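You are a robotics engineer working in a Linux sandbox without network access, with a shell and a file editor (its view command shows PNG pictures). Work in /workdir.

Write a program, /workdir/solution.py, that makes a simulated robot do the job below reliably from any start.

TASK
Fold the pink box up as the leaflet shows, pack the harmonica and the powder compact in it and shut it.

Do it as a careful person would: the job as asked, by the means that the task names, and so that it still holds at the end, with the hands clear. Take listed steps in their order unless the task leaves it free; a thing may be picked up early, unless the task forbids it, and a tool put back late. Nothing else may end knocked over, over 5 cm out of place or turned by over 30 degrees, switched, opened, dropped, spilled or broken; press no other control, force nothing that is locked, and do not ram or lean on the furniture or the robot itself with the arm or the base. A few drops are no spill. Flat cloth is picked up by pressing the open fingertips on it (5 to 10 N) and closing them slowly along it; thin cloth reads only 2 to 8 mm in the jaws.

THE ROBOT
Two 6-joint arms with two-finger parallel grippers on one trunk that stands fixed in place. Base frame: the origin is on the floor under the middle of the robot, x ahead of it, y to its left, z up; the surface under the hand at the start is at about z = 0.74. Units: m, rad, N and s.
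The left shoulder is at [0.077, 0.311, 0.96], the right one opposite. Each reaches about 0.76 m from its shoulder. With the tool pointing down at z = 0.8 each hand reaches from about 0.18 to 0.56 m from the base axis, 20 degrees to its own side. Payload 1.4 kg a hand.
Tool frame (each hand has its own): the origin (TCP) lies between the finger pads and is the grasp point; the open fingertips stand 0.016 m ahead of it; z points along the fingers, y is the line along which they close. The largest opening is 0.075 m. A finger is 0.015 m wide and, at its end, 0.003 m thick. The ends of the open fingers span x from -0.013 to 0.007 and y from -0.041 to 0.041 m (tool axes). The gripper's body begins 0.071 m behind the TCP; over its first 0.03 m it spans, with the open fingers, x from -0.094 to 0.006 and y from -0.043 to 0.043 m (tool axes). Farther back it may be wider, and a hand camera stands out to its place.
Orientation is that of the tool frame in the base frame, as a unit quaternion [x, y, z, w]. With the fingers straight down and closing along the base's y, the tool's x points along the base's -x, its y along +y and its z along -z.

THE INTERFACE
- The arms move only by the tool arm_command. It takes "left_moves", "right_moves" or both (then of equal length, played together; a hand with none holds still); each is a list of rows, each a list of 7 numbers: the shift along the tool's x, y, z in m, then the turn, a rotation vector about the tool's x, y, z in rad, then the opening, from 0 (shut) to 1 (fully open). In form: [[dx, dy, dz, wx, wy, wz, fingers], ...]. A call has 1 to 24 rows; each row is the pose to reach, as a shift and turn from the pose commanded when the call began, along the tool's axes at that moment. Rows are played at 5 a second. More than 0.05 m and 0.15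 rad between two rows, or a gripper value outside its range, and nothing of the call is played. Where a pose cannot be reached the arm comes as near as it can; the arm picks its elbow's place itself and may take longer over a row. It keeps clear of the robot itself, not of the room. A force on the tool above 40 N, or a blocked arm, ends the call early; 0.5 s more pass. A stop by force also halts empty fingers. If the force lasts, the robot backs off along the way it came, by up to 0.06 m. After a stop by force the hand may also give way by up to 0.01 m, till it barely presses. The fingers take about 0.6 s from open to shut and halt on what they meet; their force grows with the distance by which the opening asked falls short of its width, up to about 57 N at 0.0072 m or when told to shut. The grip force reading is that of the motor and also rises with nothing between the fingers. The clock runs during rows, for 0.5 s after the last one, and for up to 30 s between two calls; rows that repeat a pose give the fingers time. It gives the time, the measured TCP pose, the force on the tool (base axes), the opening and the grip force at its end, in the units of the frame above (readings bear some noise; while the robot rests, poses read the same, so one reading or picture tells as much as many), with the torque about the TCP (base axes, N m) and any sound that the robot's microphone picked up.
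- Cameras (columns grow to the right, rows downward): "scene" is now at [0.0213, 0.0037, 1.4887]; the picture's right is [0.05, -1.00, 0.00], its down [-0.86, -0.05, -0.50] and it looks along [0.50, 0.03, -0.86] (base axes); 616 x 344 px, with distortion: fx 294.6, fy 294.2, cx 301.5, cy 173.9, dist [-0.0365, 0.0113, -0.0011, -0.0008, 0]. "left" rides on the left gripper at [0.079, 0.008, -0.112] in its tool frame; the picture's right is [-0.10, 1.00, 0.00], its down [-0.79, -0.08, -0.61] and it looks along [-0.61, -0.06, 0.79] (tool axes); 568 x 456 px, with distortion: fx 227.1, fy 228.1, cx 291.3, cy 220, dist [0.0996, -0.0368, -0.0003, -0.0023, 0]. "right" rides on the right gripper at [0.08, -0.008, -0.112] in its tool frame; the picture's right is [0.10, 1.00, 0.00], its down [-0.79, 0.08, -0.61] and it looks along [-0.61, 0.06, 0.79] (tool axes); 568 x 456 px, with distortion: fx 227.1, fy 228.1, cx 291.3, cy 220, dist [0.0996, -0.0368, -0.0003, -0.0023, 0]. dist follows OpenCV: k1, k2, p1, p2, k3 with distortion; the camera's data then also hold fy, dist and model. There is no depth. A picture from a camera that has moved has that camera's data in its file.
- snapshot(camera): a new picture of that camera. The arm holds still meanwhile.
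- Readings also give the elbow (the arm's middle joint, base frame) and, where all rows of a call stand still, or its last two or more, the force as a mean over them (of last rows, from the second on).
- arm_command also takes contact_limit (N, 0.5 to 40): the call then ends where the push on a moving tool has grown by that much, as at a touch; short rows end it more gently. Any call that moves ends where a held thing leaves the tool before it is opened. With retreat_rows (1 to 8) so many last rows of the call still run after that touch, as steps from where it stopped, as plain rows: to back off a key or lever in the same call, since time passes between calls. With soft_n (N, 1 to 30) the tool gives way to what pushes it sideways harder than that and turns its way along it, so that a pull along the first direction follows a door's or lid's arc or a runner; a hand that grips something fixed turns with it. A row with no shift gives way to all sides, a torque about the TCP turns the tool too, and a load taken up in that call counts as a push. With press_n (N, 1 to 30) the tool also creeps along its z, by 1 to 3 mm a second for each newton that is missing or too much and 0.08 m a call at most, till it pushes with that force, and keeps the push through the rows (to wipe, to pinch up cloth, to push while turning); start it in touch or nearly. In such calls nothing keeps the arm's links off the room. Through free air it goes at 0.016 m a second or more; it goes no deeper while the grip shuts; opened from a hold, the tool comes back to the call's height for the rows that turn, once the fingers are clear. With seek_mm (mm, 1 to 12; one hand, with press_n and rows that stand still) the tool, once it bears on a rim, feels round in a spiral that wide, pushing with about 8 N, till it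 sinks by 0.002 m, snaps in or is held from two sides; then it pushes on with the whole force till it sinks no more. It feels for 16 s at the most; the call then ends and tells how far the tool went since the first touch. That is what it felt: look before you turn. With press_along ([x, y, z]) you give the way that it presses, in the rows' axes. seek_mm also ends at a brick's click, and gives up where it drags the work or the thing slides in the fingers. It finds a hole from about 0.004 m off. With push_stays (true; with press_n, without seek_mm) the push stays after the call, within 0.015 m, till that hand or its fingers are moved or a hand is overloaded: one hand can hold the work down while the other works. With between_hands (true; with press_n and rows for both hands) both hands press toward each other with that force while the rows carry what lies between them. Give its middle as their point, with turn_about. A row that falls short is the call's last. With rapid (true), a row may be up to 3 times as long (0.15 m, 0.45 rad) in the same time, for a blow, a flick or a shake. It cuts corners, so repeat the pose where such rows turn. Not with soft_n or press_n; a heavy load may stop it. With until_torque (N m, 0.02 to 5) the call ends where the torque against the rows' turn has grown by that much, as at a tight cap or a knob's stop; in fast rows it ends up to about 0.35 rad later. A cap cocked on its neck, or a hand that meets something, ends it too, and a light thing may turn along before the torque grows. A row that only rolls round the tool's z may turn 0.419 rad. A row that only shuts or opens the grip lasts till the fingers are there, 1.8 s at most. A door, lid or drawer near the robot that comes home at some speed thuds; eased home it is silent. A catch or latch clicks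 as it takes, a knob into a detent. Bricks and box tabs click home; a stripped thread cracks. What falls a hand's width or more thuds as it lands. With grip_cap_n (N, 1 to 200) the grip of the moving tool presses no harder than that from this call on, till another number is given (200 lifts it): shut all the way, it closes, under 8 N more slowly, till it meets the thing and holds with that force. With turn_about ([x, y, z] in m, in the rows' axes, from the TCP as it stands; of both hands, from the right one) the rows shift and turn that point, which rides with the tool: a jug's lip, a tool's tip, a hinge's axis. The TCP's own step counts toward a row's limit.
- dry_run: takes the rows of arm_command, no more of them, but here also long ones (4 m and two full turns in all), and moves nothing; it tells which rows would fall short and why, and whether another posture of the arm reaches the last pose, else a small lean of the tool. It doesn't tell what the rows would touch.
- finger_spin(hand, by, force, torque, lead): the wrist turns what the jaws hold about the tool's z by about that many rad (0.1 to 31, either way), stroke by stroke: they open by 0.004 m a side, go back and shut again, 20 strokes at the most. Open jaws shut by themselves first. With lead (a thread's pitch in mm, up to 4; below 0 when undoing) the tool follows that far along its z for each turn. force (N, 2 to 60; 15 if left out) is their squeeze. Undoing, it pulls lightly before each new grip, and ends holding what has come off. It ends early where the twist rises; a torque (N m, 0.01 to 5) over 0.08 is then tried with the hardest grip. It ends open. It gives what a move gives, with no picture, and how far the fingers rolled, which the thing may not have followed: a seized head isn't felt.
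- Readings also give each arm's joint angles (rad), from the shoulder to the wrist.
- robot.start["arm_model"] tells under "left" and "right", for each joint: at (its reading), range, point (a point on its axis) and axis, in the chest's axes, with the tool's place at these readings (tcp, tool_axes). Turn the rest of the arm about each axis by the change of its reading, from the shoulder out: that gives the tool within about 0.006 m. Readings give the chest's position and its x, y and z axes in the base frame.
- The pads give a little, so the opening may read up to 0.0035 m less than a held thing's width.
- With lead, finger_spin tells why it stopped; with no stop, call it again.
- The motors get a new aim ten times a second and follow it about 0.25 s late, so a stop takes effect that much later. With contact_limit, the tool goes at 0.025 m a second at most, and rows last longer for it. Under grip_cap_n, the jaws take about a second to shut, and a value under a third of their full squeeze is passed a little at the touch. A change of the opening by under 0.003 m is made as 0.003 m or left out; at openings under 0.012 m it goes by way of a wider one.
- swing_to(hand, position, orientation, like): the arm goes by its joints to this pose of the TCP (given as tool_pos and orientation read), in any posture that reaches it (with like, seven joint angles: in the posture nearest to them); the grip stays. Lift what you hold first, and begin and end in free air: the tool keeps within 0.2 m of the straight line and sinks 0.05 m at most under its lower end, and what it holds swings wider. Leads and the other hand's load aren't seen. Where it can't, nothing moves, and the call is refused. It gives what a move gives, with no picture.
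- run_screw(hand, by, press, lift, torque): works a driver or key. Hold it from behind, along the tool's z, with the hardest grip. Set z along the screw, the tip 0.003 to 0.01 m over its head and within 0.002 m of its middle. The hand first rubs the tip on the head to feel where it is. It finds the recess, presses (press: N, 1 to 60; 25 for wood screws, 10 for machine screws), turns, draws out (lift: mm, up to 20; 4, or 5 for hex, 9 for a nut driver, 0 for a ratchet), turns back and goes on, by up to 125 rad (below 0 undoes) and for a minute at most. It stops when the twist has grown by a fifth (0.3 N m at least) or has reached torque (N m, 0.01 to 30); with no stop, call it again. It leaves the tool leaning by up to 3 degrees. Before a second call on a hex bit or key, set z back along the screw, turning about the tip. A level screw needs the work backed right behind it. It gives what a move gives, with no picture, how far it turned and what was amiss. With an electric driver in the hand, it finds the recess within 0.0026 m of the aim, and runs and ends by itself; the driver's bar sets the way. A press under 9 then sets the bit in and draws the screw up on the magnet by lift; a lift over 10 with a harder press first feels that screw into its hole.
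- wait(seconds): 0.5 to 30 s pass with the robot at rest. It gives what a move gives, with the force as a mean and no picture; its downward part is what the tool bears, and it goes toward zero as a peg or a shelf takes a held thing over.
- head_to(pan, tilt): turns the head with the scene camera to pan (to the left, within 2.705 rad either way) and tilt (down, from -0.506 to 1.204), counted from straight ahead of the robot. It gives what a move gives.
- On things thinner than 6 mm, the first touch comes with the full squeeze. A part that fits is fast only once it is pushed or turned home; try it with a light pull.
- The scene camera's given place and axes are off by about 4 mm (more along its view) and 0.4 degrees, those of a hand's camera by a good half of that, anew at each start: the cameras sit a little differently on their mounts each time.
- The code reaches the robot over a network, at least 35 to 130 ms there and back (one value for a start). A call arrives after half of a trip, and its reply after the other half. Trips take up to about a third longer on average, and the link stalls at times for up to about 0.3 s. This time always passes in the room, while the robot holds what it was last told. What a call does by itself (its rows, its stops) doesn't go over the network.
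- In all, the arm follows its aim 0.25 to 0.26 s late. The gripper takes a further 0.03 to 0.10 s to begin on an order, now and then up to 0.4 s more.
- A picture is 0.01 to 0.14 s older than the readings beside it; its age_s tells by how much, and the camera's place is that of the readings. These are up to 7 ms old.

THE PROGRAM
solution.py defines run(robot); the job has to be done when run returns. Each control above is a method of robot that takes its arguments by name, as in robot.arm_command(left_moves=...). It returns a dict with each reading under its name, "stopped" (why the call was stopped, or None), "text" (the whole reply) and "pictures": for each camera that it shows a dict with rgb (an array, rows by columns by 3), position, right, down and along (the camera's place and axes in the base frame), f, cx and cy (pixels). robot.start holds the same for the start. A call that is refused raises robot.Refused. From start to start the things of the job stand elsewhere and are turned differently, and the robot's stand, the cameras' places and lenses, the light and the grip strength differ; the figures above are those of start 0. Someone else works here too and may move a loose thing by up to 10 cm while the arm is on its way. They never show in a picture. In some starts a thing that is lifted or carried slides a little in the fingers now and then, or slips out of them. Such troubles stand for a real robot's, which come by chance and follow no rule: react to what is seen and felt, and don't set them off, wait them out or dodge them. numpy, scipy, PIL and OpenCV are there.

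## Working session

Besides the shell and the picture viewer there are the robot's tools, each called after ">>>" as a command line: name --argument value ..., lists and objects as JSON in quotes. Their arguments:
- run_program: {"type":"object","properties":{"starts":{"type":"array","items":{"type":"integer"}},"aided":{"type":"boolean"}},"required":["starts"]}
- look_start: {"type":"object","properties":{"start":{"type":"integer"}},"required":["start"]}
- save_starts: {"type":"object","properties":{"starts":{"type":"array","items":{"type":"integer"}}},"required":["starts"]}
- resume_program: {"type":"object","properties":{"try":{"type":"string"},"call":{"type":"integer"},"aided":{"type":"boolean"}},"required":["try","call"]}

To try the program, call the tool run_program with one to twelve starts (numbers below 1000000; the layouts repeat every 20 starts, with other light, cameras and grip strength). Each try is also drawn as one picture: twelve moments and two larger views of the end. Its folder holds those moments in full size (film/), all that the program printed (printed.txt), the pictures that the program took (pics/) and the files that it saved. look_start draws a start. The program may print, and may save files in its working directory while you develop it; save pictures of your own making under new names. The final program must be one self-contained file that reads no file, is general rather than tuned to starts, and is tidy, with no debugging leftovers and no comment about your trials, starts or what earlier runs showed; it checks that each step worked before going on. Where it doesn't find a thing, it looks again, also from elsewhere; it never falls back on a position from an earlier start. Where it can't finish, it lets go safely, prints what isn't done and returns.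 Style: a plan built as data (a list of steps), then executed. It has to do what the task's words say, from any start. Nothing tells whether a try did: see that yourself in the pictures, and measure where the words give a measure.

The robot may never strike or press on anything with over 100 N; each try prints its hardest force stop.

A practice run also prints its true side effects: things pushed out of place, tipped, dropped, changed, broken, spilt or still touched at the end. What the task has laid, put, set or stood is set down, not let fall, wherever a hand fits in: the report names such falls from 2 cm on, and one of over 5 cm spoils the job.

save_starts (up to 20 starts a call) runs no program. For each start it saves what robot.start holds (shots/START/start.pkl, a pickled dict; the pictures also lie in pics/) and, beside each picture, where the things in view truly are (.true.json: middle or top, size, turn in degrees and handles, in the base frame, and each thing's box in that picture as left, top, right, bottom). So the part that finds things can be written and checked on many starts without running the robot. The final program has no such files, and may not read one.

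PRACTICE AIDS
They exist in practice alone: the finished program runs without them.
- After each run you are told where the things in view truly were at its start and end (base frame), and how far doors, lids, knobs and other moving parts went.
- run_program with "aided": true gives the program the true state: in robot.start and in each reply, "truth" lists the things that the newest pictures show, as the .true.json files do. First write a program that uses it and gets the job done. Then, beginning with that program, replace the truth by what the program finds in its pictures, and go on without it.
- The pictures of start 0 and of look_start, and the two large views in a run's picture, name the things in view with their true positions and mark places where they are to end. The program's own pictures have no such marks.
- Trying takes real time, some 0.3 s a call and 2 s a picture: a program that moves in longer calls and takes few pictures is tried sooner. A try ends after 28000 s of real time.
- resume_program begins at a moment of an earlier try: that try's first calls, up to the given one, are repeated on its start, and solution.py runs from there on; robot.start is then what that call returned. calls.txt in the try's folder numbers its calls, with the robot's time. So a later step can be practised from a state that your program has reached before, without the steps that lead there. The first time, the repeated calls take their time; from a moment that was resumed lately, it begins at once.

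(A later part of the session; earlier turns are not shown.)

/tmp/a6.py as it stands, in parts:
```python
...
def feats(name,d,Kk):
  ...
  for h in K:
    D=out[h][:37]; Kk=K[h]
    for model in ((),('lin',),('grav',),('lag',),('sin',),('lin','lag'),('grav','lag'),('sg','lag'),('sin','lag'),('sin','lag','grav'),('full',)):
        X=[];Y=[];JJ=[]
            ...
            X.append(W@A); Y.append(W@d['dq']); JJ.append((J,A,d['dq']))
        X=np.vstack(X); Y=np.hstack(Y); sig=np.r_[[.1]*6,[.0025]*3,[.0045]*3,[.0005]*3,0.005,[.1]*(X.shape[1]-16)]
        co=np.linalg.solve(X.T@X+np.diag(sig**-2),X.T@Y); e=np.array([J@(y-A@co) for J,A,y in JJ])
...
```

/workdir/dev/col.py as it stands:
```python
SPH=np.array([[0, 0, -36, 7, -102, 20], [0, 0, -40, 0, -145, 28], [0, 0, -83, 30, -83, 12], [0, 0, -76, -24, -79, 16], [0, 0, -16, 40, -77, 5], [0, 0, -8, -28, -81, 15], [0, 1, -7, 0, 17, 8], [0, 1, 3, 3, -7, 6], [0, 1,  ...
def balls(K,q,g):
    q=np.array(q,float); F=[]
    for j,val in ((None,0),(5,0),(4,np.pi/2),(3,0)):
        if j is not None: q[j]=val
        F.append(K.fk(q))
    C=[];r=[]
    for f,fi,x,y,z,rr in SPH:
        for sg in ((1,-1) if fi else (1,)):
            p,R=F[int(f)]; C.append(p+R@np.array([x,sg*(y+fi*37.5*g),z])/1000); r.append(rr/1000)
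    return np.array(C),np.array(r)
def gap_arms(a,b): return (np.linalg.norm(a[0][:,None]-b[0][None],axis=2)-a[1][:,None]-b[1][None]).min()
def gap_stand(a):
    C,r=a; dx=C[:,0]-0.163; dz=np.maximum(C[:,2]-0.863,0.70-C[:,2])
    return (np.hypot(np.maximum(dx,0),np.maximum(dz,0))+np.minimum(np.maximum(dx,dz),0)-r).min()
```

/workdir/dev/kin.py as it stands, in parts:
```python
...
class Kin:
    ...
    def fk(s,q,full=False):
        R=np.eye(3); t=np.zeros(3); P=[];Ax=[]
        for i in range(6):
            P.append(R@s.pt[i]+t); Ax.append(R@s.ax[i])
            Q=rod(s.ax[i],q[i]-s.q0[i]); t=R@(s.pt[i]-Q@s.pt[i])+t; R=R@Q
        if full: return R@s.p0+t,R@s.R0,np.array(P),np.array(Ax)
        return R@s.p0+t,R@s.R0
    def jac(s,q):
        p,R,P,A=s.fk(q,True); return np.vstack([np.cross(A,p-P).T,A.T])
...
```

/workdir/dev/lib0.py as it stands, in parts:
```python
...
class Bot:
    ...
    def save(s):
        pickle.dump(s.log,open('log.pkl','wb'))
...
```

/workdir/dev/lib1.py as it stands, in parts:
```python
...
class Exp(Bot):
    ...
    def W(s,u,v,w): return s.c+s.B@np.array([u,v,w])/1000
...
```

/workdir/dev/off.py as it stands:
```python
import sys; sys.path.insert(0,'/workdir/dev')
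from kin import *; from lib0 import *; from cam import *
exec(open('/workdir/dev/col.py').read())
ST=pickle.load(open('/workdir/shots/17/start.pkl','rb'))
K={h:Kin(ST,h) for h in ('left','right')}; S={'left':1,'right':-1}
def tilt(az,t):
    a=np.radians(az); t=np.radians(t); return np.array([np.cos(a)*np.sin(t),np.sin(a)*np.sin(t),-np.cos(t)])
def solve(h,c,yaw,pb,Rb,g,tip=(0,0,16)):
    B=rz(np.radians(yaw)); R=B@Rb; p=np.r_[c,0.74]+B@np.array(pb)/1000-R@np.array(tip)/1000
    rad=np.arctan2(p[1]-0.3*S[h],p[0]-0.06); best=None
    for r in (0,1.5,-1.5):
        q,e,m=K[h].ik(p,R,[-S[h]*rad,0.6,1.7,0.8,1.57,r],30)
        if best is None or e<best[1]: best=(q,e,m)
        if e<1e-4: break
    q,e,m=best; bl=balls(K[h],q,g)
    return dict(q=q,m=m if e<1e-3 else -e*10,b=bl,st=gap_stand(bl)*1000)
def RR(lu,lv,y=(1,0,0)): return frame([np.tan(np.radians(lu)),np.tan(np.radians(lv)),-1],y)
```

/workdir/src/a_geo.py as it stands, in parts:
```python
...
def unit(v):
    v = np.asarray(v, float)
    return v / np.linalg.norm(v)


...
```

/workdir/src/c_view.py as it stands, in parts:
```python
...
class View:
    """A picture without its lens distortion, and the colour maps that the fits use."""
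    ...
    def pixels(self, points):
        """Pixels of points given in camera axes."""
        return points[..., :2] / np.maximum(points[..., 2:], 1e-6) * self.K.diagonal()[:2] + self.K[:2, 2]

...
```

```bash
cd /workdir; python3 - <<'E'
s=open('/tmp/a6.py').read()
s=s.replace("D=out[h][:37]","D=out[h]").replace("for model in ((),('lin',),('grav',),('lag',),('sin',),('lin','lag'),('grav','lag'),('sg','lag'),('sin','lag'),('sin','lag','grav'),('full',)):","for model in ((),):")
s=s.replace("X=np.vstack(X); Y=np.hstack(Y)","X=np.vstack(X[:37]); Y=np.hstack(Y[:37])")
s+='''
        print(' dq',np.degrees(co[:6]),'mount',co[6:9]*1000,np.degrees(co[9:12]),'box',co[12:15]*1000,np.degrees(co[15]), 'sd',np.sqrt(np.diag(np.linalg.inv(X.T@X/4+np.diag(sig**-2))))[6:9]*1000)
        for d,(J,A,y) in list(zip(D,JJ))[37:]:
            p,R=Kk.fk(d['q']+co[:6]); ee=J@(y-A@co); tips=[(p+R@[0,s*0.0375,0.016])[2]*1000-743 for s in (1,-1)]
            print('   Fz',d['F'][2],'model tip z',np.array(tips),'vis',ee[:3]*1000,np.degrees(ee[3:]))
'''
open('/tmp/a7.py','w').write(s)
E
python3 /tmp/a7.py
```

```text
14 l () chi 2.16 mm [0.95 1.09 1.03] deg 0.35 
 dq [-1.51 -0.15  1.11  2.1  -0.04 -3.37] mount [-0.36  2.71  0.94] [-0.26 -0.25 -0.08] box [ 8.93 -7.69 -2.01] -1.0471033770801097 sd [0.29 0.6  0.33]
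   Fz 0.9 model tip z [3.76 3.96] vis [ 0.31  1.55 -0.23] [ 0.36 -0.23 -0.03]
   Fz 8.5 model tip z [-1.2  -0.65] vis [0.38 1.95 0.66] [ 0.4  -0.3   0.02]
   Fz 14.9 model tip z [-2.22 -1.74] vis [1.09 2.07 1.99] [ 0.4  -0.4   0.04]
   Fz 23.8 model tip z [-3.52 -2.97] vis [1.4  2.22 3.01] [ 0.36 -0.51  0.07]
   Fz 7.6 model tip z [-0.93 -0.51] vis [0.57 1.72 0.69] [ 0.35 -0.31  0.05]
   Fz 0.5 model tip z [0.42 0.78] vis [ 0.35  1.15 -0.37] [ 0.33 -0.26  0.01]
14 r () chi 2.33 mm [1.18 1.34 1.6 ] deg 0.29 
 dq [-0.75  0.36  0.84  1.21  0.74 -2.04] mount [-0.29  1.13 -4.8 ] [-0.01  0.13 -0.05] box [6.08 6.34 0.99] 0.9557966540998598 sd [0.31 0.6  0.42]
   Fz 3.0 model tip z [-4.34 -2.83] vis [-1.34  0.    1.03] [ 0.18 -0.79  0.15]
   Fz 9.4 model tip z [-6.45 -5.13] vis [-1.11  1.34  2.8 ] [ 0.3  -0.93  0.29]
   Fz 19.1 model tip z [-8.74 -6.82] vis [0.7  1.66 5.22] [ 0.82 -1.22  0.11]
   Fz 26.4 model tip z [-11.82  -9.29] vis [2.59 4.23 7.93] [ 1.18 -1.53  0.08]
   Fz 10.4 model tip z [-6.42 -4.9 ] vis [-0.57  1.    3.01] [ 0.53 -0.91  0.12]
   Fz 2.2 model tip z [-4.48 -3.17] vis [-1.2   0.33  1.16] [ 0.05 -0.82  0.21]
17 l () chi 2.12 mm [1.21 0.74 0.72] deg 0.24 
 dq [ 0.29 -0.59  1.3  -4.32 -1.25  1.2 ] mount [ 0.94 -0.28 -8.07] [-0.14 -0.09  0.01] box [-7.74  6.54 -0.54] 1.1067459406704214 sd [0.26 0.58 0.32]
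   Fz 5.2 model tip z [-2.33 -2.05] vis [-1.25  0.11 -0.48] [0.11 0.1  0.08]
   Fz 12.4 model tip z [-2.92 -2.5 ] vis [-0.91  0.23 -0.2 ] [ 0.27 -0.15 -0.03]
   Fz 21.9 model tip z [-3.4  -2.88] vis [-0.59  0.06  0.25] [ 0.27 -0.27 -0.01]
   Fz 31.6 model tip z [-4.14 -3.43] vis [ 0.54 -0.37  0.73] [ 0.16 -0.36  0.07]
   Fz 11.8 model tip z [-2.68 -2.38] vis [-0.9   0.36 -0.18] [ 0.27 -0.13  0.  ]
   Fz 4.5 model tip z [-2.12 -2.14] vis [-1.32 -0.04 -0.54] [ 0.17  0.04 -0.  ]
17 r () chi 2.39 mm [1.06 1.1  1.23] deg 0.30 
 dq [-0.41  0.42  0.49 -1.15 -0.99 -1.18] mount [-1.3   2.3  -5.02] [ 0.03 -0.29 -0.05] box [ 0.24 -0.04  1.27] 0.5162972690408728 sd [0.3  0.6  0.38]
   Fz 4.6 model tip z [-3.54 -2.49] vis [-0.91 -0.43  0.23] [ 0.22 -0.82 -0.08]
   Fz 12.3 model tip z [-5.02 -3.82] vis [-0.63  0.9   1.05] [ 0.45 -0.76  0.01]
   Fz 22.0 model tip z [-6.28 -4.79] vis [0.62 2.34 2.28] [ 0.85 -1.1  -0.09]
   Fz 28.1 model tip z [-12.32  -9.89] vis [4.08 7.1  7.5 ] [ 1.43 -1.67 -0.03]
   Fz 12.0 model tip z [-5.1  -3.97] vis [-0.68  2.1   1.33] [ 0.45 -0.78 -0.03]
   Fz 5.3 model tip z [-3.87 -2.79] vis [-1.14  0.14  0.39] [ 0.13 -0.79  0.04]
```

```bash
cd /workdir; cat > /tmp/a8.py <<'E'
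exec(open('/tmp/a6.py').read().split("for run in")[0])
sk=lambda v:np.cross(np.eye(3),v)
for run in ('021_start14','021_start17'):
  out=pickle.load(open(f'/tmp/cal_{run}.pkl','rb'))
  for h in K:
    D=out[h][:37]; Kk=K[h]
    for model in (('base',),('links',),('base','lag'),('links','lag'),('links','lag','grav'),('base','tilt','lag'),('base','tilt','links','lag','grav')):
        X=[];Y=[];JJ=[]
        for d in D:
            p,R,P,Ax=Kk.fk(d['q'],True); J=Kk.jac(d['q']); Ji=np.linalg.inv(J); r=R@d['tm']
            M=Ji@np.block([[R,sk(r)@R],[0*R,R]]); Bx=Ji@np.c_[np.eye(6)[:,:3],np.r_[np.cross([0,0,1],p-[0.35,0.03,0]),0,0,1]]
            ex=[]
            if 'tilt' in model: ex.append(Ji@np.vstack([-sk(p-P[0]),np.eye(3)])[:,:2])
            if 'links' in model: ex.append(Ji@np.vstack([np.array([unit(P[2]-P[1]),unit(P[3]-P[2]),unit(P[4]-P[3])]).T,np.zeros((3,3))]))
            A=np.hstack([np.eye(6),M,Bx]+ex+[f for n in model if n in('lag','grav') for f in feats(n,d,Kk)]); W=np.linalg.cholesky(np.linalg.inv(np.linalg.inv(d['I']+np.eye(6))+np.eye(6)*0.0005**2)).T
            X.append(W@A); Y.append(W@d['dq']); JJ.append((J,A,d['dq']))
        X=np.vstack(X); Y=np.hstack(Y); sig=np.r_[[.1]*6,[.01]*3,[.0045]*3,[.02 if 'base' in model else 0.0005]*3,0.005,[.1]*(X.shape[1]-16)]
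        co=np.linalg.solve(X.T@X+np.diag(sig**-2),X.T@Y); e=np.array([J@(y-A@co) for J,A,y in JJ])
        print(run[-2:],h[0],'+'.join(model),'chi %.2f'%np.sqrt(np.mean((Y-X@co)**2)),np.median(abs(e[:,:3]),0)*1500,'%.2f'%(np.degrees(np.median(abs(e[:,3:])))*1.5), *([np.degrees(co[:6]),(co[6:9]*1000).round(1),(co[12:15]*1000).round(1),(co[16:19]*1000).round(1)] if len(model)==2 else []))
E
python3 /tmp/a8.py
```

```text
14 l base chi 2.03 [0.83 0.93 1.14] 0.33
14 l links chi 2.08 [0.75 0.8  0.94] 0.31
14 l base+lag chi 1.70 [1.   0.96 1.01] 0.28 [-0.58 -0.37  1.35  2.15 -0.05 -3.38] [-0.3  2.9  0.2] [14.5 -3.5 -3.3] [-2.6 -0.5  0.1]
14 l links+lag chi 1.74 [0.84 1.14 0.83] 0.30 [-1.54  1.21 -0.28  2.09 -0.08 -3.43] [-0.5  2.9  1.7] [ 7.8 -6.7 -1.6] [-2.5 -0.  -6.4]
14 l links+lag+grav chi 1.61 [0.65 1.25 0.96] 0.27
14 l base+tilt+lag chi 1.26 [0.71 0.68 0.43] 0.15
14 l base+tilt+links+lag+grav chi 0.93 [0.42 0.59 0.43] 0.12
14 r base chi 2.22 [0.8  1.06 1.09] 0.28
14 r links chi 2.11 [1.36 1.34 1.06] 0.26
14 r base+lag chi 1.87 [1.   0.7  1.17] 0.22 [ 0.32  0.62  1.    0.95  0.74 -1.96] [ 0.6  1.3 -6. ] [13.1  1.9  2.4] [-2.9 -0.8 -0.3]
14 r links+lag chi 1.69 [0.94 0.51 1.17] 0.22 [-0.74  1.47 -0.15  1.13  0.74 -2.08] [-0.1  0.9 -1.3] [ 2.9  2.7 -0.2] [ 3.3  4.1 -9.1]
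14 r links+lag+grav chi 1.59 [0.84 0.73 0.94] 0.23
14 r base+tilt+lag chi 1.36 [0.67 0.61 0.89] 0.15
14 r base+tilt+links+lag+grav chi 0.92 [0.69 0.47 0.65] 0.14
17 l base chi 2.05 [1.   1.2  0.63] 0.25
17 l links chi 1.96 [0.95 0.89 0.66] 0.26
17 l base+lag chi 1.58 [0.91 0.59 0.51] 0.16 [-0.89 -0.1   0.3  -3.83 -1.26  1.11] [ 1.2 -0.4 -7.7] [-15.2   2.5  -0.7] [-3.1 -0.2 -0.2]
17 l links+lag chi 1.58 [1.06 0.83 0.66] 0.17 [ 0.23  0.2   0.33 -4.21 -1.29  1.18] [ 0.4 -0.4 -9.1] [-6.6  5.5 -1.2] [-3.  -3.1 -2.5]
17 l links+lag+grav chi 1.40 [0.76 0.78 0.44] 0.16
17 l base+tilt+lag chi 1.36 [0.7  0.44 0.44] 0.15
17 l base+tilt+links+lag+grav chi 0.97 [0.42 0.36 0.47] 0.10
17 r base chi 2.38 [1.08 1.08 1.21] 0.28
17 r links chi 2.06 [1.62 1.09 0.99] 0.28
17 r base+lag chi 1.93 [1.   0.61 0.84] 0.25 [ 0.13  0.86  0.09 -1.21 -0.94 -1.19] [-1.2  2.3 -4.4] [ 2.  -3.8  3.2] [-2.8 -1.2 -0.7]
17 r links+lag chi 1.63 [1.   0.68 1.06] 0.24 [-0.35  1.22 -0.45 -1.08 -0.92 -1.27] [-1.6  2.  -3. ] [-1.1 -1.5 -1.4] [ 2.  -0.4 -5.6]
17 r links+lag+grav chi 1.54 [0.99 0.89 0.88] 0.18
17 r base+tilt+lag chi 1.42 [0.79 0.69 0.39] 0.12
17 r base+tilt+links+lag+grav chi 1.06 [0.62 0.71 0.32] 0.11
```

```bash
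cd /workdir; cat > /tmp/a9.py <<'E'
import sys,time,pickle
exec(open('/workdir/dev/off.py').read())
for f in ('a_geo','b_box','c_view'): exec(open(f'/workdir/src/{f}.py').read())
from PIL import Image
rows=[]
for run in ('021_start14','021_start17'):
  L=pickle.load(open(f'/workdir/runs/{run}/log.pkl','rb')); out=pickle.load(open(f'/tmp/cal_{run}.pkl','rb')); ims=[]
  for h in K:
    Vs=[View(L[d['i']]['pictures'][h]) for d in out[h][:12]]; im=np.median([V.rgb for V in Vs],0); d=out[h][0]; print(d['tm']*1000)
    for s in (-1,1):
        P=np.array([[6,s*37.5,16],[6,s*40.5,16],[-6,s*37.5,16],[-6,s*40.5,16],[6,s*37.5,0],[6,s*37.5,-20]]); px=Vs[0].pixels((P-d['tm']*1000)@d['Rm']); c=px[0].round().astype(int)
        cr=cv2.resize(im[c[1]-15:c[1]+35,c[0]-20:c[0]+20].clip(0,255).astype(np.uint8),None,fx=8,fy=8,interpolation=cv2.INTER_CUBIC)
        for x,y in (px-c+[20.5,15.5])*8: cv2.circle(cr,(int(x),int(y)),3,(0,255,0),-1)
        ims.append(cr)
  rows.append(np.hstack(ims))
Image.fromarray(np.vstack(rows)).save('/workdir/v/a.png')
E
python3 /tmp/a9.py
```

```text
[  79.9363    7.7073 -112.4733]
[  80.1711   -7.3333 -111.8079]
[  79.4395    7.7272 -112.1659]
[  79.6005   -7.8311 -111.4189]
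```

View /workdir/v/a.png

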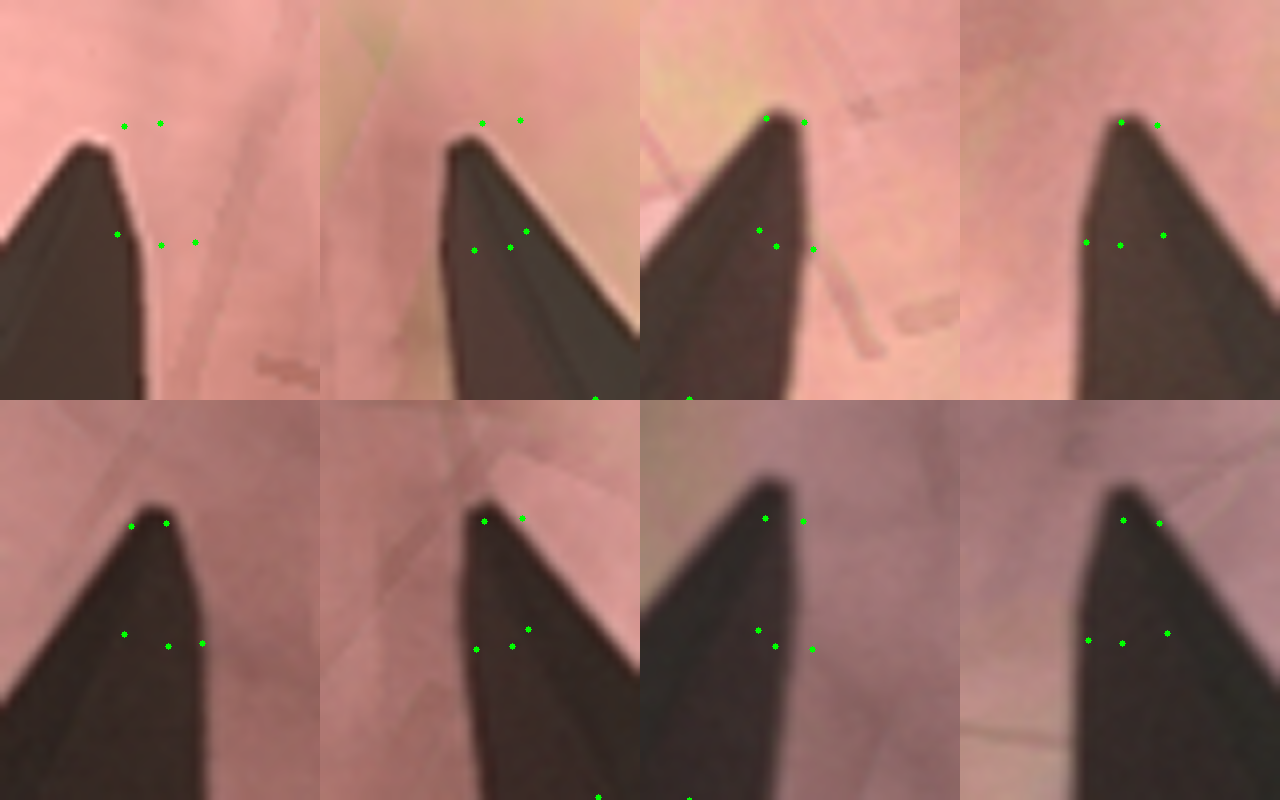

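```bash
cd /workdir
head -3 runs/019_start14/calls.txt; sed -n 42,46p runs/019_start14/calls.txt; python3 - <<'E'
import json,pickle,numpy as np
for s in range(20):
    j=json.load(open(f'/workdir/shots/{s}/pics/000_scene.true.json'))['things']
    o=[]
    for t in j:
        if 'size' in t and 'centre' in t and not any(k in t['name'] for k in('pink','harmonica','compact')):
            a=np.radians(t['yaw']); e=abs(np.sin(a))*t['size'][0]/2+abs(np.cos(a))*t['size'][1]/2; o.append((t['centre'][1],e))
    S=pickle.load(open(f'/workdir/shots/{s}/start.pkl','rb'))
    print(s,'L %.3f'%min([y-e for y,e in o if y>0]+[9]),'R %.3f'%max([y+e for y,e in o if y<0]+[-9]),S['head pan, tilt'],S['left_tool_pos'],S['right_tool_pos'],S['chest position'])
E
```

```text
1 3.0 s arm_command
2 4.8 s arm_command
3 5.0 s snapshot
42 58.3 s wait
43 58.4 s snapshot
44 61.0 s arm_command
45 64.3 s arm_command
46 65.7 s arm_command
0 L 0.406 R -9.000 [0.056, 1.045] [0.263, 0.4635, 0.9774] [0.3027, -0.1396, 0.9956] [-0.0001, -0.0, 0.9599]
1 L 0.285 R -0.369 [0.309, 1.169] [0.3413, 0.5054, 0.9543] [0.2522, -0.4772, 1.0187] [-0.0, 0.0001, 0.96]
2 L 9.000 R -0.269 [0.021, 1.089] [0.3177, 0.2357, 0.992] [0.2843, -0.4332, 1.003] [-0.0, -0.0001, 0.9599]
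3 L 0.306 R -0.365 [0.033, 1.068] [0.2765, 0.4444, 0.9521] [0.3056, -0.5477, 0.9546] [-0.0, 0.0001, 0.96]
4 L 0.385 R -0.269 [0.176, 1.025] [0.2789, 0.5707, 0.9543] [0.2884, -0.4206, 0.9821] [0.0001, 0.0, 0.96]
5 L 0.385 R -0.215 [-0.047, 1.065] [0.3198, 0.5355, 0.9541] [0.335, -0.5127, 0.9542] [0.0001, 0.0001, 0.96]
6 L 0.285 R -0.369 [-0.424, 1.019] [0.2875, 0.4246, 1.0019] [0.2304, -0.4944, 1.0188] [0.0, 0.0, 0.9601]
7 L 9.000 R -0.219 [0.113, 1.073] [0.287, 0.2686, 1.0009] [0.3045, -0.3923, 0.9499] [-0.0001, 0.0, 0.9598]
8 L 0.335 R -0.319 [-0.017, 1.016] [0.3275, 0.5276, 0.9543] [0.2644, -0.4639, 0.9812] [0.0001, -0.0001, 0.96]
9 L 0.335 R -0.265 [0.309, 1.077] [0.2656, 0.4665, 0.9546] [0.327, -0.5232, 0.9549] [-0.0, -0.0001, 0.96]
10 L 0.406 R -9.000 [-0.293, 1.018] [0.3068, 0.5473, 0.9539] [0.3104, -0.1222, 0.9529] [-0.0, 0.0001, 0.9598]
11 L 9.000 R -0.369 [0.056, 1.061] [0.3482, 0.1887, 0.9537] [0.2663, -0.4594, 0.9819] [0.0001, -0.0001, 0.9599]
12 L 0.285 R -9.000 [-0.391, 1.021] [0.3449, 0.4999, 0.955] [0.2885, -0.1695, 1.0032] [-0.0002, 0.0, 0.96]
13 L 0.356 R -0.369 [-0.155, 1.018] [0.2801, 0.442, 0.9512] [0.3666, -0.2541, 0.9527] [0.0001, -0.0, 0.9601]
14 L 0.406 R -0.265 [0.278, 1.133] [0.2466, 0.4822, 1.0218] [0.2772, -0.4444, 0.9512] [-0.0001, 0.0001, 0.9601]
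15 L 0.285 R -0.315 [0.326, 1.026] [0.2579, 0.469, 0.9981] [0.3323, -0.5156, 0.9552] [-0.0001, -0.0001, 0.9602]
16 L 0.506 R -0.165 [0.138, 0.97] [0.2371, 0.4945, 0.9726] [0.2856, -0.4301, 0.9953] [-0.0001, -0.0, 0.9598]
17 L 0.285 R -0.369 [0.136, 1.04] [0.2689, 0.4581, 0.9976] [0.2586, -0.4702, 1.0099] [0.0, 0.0001, 0.9599]
18 L 0.335 R -0.265 [0.099, 1.138] [0.2693, 0.4582, 0.9797] [0.2575, -0.4724, 0.9523] [0.0, 0.0001, 0.9601]
19 L 0.406 R -0.396 [0.171, 1.068] [0.2656, 0.4555, 0.9838] [0.2915, -0.163, 0.9768] [-0.0001, -0.0001, 0.96]
```

```bash
cd /workdir && ls -la . src dev && cat src/a_geo.py src/b_box.py
```

```text
.:
total 56
drwxr-xr-x  9 agent agent  4096 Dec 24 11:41 .
drwxr-xr-x 22 root  root   4096 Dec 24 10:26 ..
drwxr-xr-x  2 agent agent  4096 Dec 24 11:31 dev
drwxr-xr-x  2 agent agent  4096 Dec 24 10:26 pics
drwxr-xr-x 25 agent agent  4096 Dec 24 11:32 runs
drwxr-xr-x 22 agent agent  4096 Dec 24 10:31 shots
-rw-r--r--  1 agent agent 15769 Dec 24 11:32 solution.py
drwxr-xr-x  2 agent agent  4096 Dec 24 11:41 src
drwxr-xr-x  3 agent agent  4096 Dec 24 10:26 start0
drwxr-xr-x  2 agent agent  4096 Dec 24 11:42 v

dev:
total 100
drwxr-xr-x 2 agent agent 4096 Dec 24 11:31 .
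drwxr-xr-x 9 agent agent 4096 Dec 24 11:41 ..
-rw-r--r-- 1 agent agent  774 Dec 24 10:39 cam.py
-rw-r--r-- 1 agent agent 1179 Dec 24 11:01 col.py
-rw-r--r-- 1 agent agent  738 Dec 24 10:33 e1.py
-rw-r--r-- 1 agent agent 2085 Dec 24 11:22 e10.py
-rw-r--r-- 1 agent agent 1707 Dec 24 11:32 e11.py
-rw-r--r-- 1 agent agent  517 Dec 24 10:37 e2.py
-rw-r--r-- 1 agent agent  696 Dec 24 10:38 e3.py
-rw-r--r-- 1 agent agent  952 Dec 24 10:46 e4.py
-rw-r--r-- 1 agent agent  897 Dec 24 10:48 e5.py
-rw-r--r-- 1 agent agent 1587 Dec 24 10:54 e6.py
-rw-r--r-- 1 agent agent  660 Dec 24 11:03 e7.py
-rw-r--r-- 1 agent agent 1025 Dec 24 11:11 e8.py
-rw-r--r-- 1 agent agent 1480 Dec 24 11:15 e9.py
-rw-r--r-- 1 agent agent 2485 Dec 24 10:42 fit0.py
-rw-r--r-- 1 agent agent 2782 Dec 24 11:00 fitcol.py
-rw-r--r-- 1 agent agent 1587 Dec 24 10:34 kin.py
-rw-r--r-- 1 agent agent 3178 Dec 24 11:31 lib0.py
-rw-r--r-- 1 agent agent 2739 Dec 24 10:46 lib1.py
-rw-r--r-- 1 agent agent 2120 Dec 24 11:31 lib2.py
-rwxr-xr-x 1 agent agent  118 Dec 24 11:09 mk.sh
-rw-r--r-- 1 agent agent 2536 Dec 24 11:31 mock.py
-rw-r--r-- 1 agent agent  945 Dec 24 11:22 off.py
-rw-r--r-- 1 agent agent  930 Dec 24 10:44 show.py

src:
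total 24
drwxr-xr-x 2 agent agent 4096 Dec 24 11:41 .
drwxr-xr-x 9 agent agent 4096 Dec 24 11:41 ..
-rw-r--r-- 1 agent agent 1039 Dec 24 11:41 a_geo.py
-rw-r--r-- 1 agent agent 3583 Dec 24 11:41 b_box.py
-rw-r--r-- 1 agent agent 7323 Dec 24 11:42 c_view.py
import cv2
import numpy as np
from scipy.ndimage import gaussian_filter, map_coordinates
from scipy.spatial.transform import Rotation

TABLE = 0.74
HANDS = ("left", "right")
SIDE = {"left": 1, "right": -1}
OTHER = {"left": "right", "right": "left"}
UP = np.array([0.0, 0.0, 1.0])


# ---------------------------------------------------------------- geometry

def unit(v):
    v = np.asarray(v, float)
    return v / np.linalg.norm(v)


def turn(axis, angle):
    """Rotation matrix about a unit axis."""
    x, y, z = axis
    k = np.array([[0, -z, y], [z, 0, -x], [-y, x, 0]])
    return np.eye(3) + np.sin(angle) * k + (1 - np.cos(angle)) * k @ k


def from_rotvec(v):
    angle = np.linalg.norm(v)
    return turn(np.asarray(v) / angle, angle) if angle > 1e-12 else np.eye(3)


def to_rotvec(R):
    return Rotation.from_matrix(R).as_rotvec()


def frame(z, y):
    """Tool axes with the fingers along z, closing as nearly along y as can be."""
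    z = unit(z)
    y = unit(y - z * np.dot(y, z))
    return np.c_[np.cross(y, z), y, z]


# ---------------------------------------------------------------- the box
# Box axes, in mm: u across the box, v from the front wall to the lid, w up.

CARD = 3.0


def mirrored(half):
    return half + [(-u, v) for u, v in reversed(half)]


def rect(u0, u1, v0, v1):
    return [(u0, v0), (u1, v0), (u1, v1), (u0, v1)]


def build_panels():
    """name -> (parent, a point on the crease, direction away from it, convex pieces)."""
    panels = {
        "base": (None, (0, 0), (0, 0), [rect(-81.5, 81.5, -76.5, 76.8)]),
        "front": ("base", (0, -76.5), (0, -1), [rect(-82.7, 82.7, -135.5, -76.5)]),
        "rim": ("front", (0, -135.5), (0, -1), [rect(-79, 79, -142.5, -135.5)]),
        "inner": ("rim", (0, -142.5), (0, -1), [mirrored([(76, -200), (79, -142.5)]),
                                                rect(28, 61, -203, -199), rect(-61, -28, -203, -199)]),
        "back": ("base", (0, 76.8), (0, 1), [rect(-81, 81, 76.8, 136.5)]),
        "lid": ("back", (0, 136.5), (0, 1), [rect(-77, 77, 136.5, 279)]),
        "flap": ("lid", (0, 279), (0, 1), [mirrored([(72.5, 279), (60.5, 330)])]),
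    }
    for s, tag in ((1, "+"), (-1, "-")):
        def flip(points):
            return [[(s * u, v) for u, v in points]]
        panels["side" + tag] = ("base", (s * 81.5, 0), (s, 0), flip(rect(81.5, 140.4, -72.8, 75)))
        panels["front ear" + tag] = ("side" + tag, (s * 110, -72.8), (0, -1), flip(
            [(84.3, -72.8), (138.5, -72.8), (138.5, -112), (128, -132.8), (84.3, -132.8)]))
        panels["back ear" + tag] = ("side" + tag, (s * 110, 75), (0, 1), flip(
            [(84.3, 75), (138.5, 75), (138.5, 113.5), (128, 134.3), (84.3, 134.3)]))
        panels["wing" + tag] = ("lid", (s * 77, 210), (s, 0), flip(
            [(77, 143.5), (87, 145.3), (96, 151), (104, 159.5), (112, 170), (128, 200.5), (128, 253), (77, 272.5)]))
    return panels


PANELS = build_panels()
CREASES = [name for name in PANELS if name != "base"]
# Dark gaps in the flat card, each with the creases that must lie flat for it to show.
GAPS = [gap for s, tag in ((1, "+"), (-1, "-")) for gap in (
    (rect(s * 26, s * 62.5, -71.7, -66.8), ()),
    (rect(s * 82.5, s * 84.5, -132.8, -73), ("side" + tag, "front")),
    (rect(s * 81, s * 84.3, 75, 134.3), ("side" + tag, "back")))]


def panel_poses(angles):
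    """name -> (R, t) that take a point of the flat blank to the folded box, in box axes."""
    poses = {"base": (np.eye(3), np.zeros(3))}
    for name in CREASES:
        parent, (u, v), (du, dv), _ = PANELS[name]
        hinge = np.array([u, v, CARD / 2])
        fold = turn((dv, -du, 0), np.radians(angles[name]))
        R, t = poses[parent]
        poses[name] = (R @ fold, t + R @ (hinge - fold @ hinge))
    return poses


def edge_samples(step=5.0):
    """Points along all panel edges with their tangents, panel numbers and gap numbers."""
    rows = []
    outlines = [(k, -1, piece, (0, CARD)) for k, name in enumerate(PANELS) for piece in PANELS[name][3]]
    outlines += [(0, g, gap, (CARD,)) for g, (gap, _) in enumerate(GAPS)]
    for panel, gap, points, levels in outlines:
        points = np.array(points, float)
        for a, b in zip(points, np.roll(points, -1, 0)):
            n = int(np.linalg.norm(b - a) / step + 0.2)
            rows += [(*(a + (b - a) * (i + 0.5) / n), w, *unit(b - a), 0, panel, gap)
                     for i in range(n) for w in levels]
    rows = np.array(rows)
    return rows[:, :3], rows[:, 3:6], rows[:, 6].astype(int), rows[:, 7].astype(int)


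EDGE_POINT, EDGE_TANGENT, EDGE_PANEL, EDGE_GAP = edge_samples()
```

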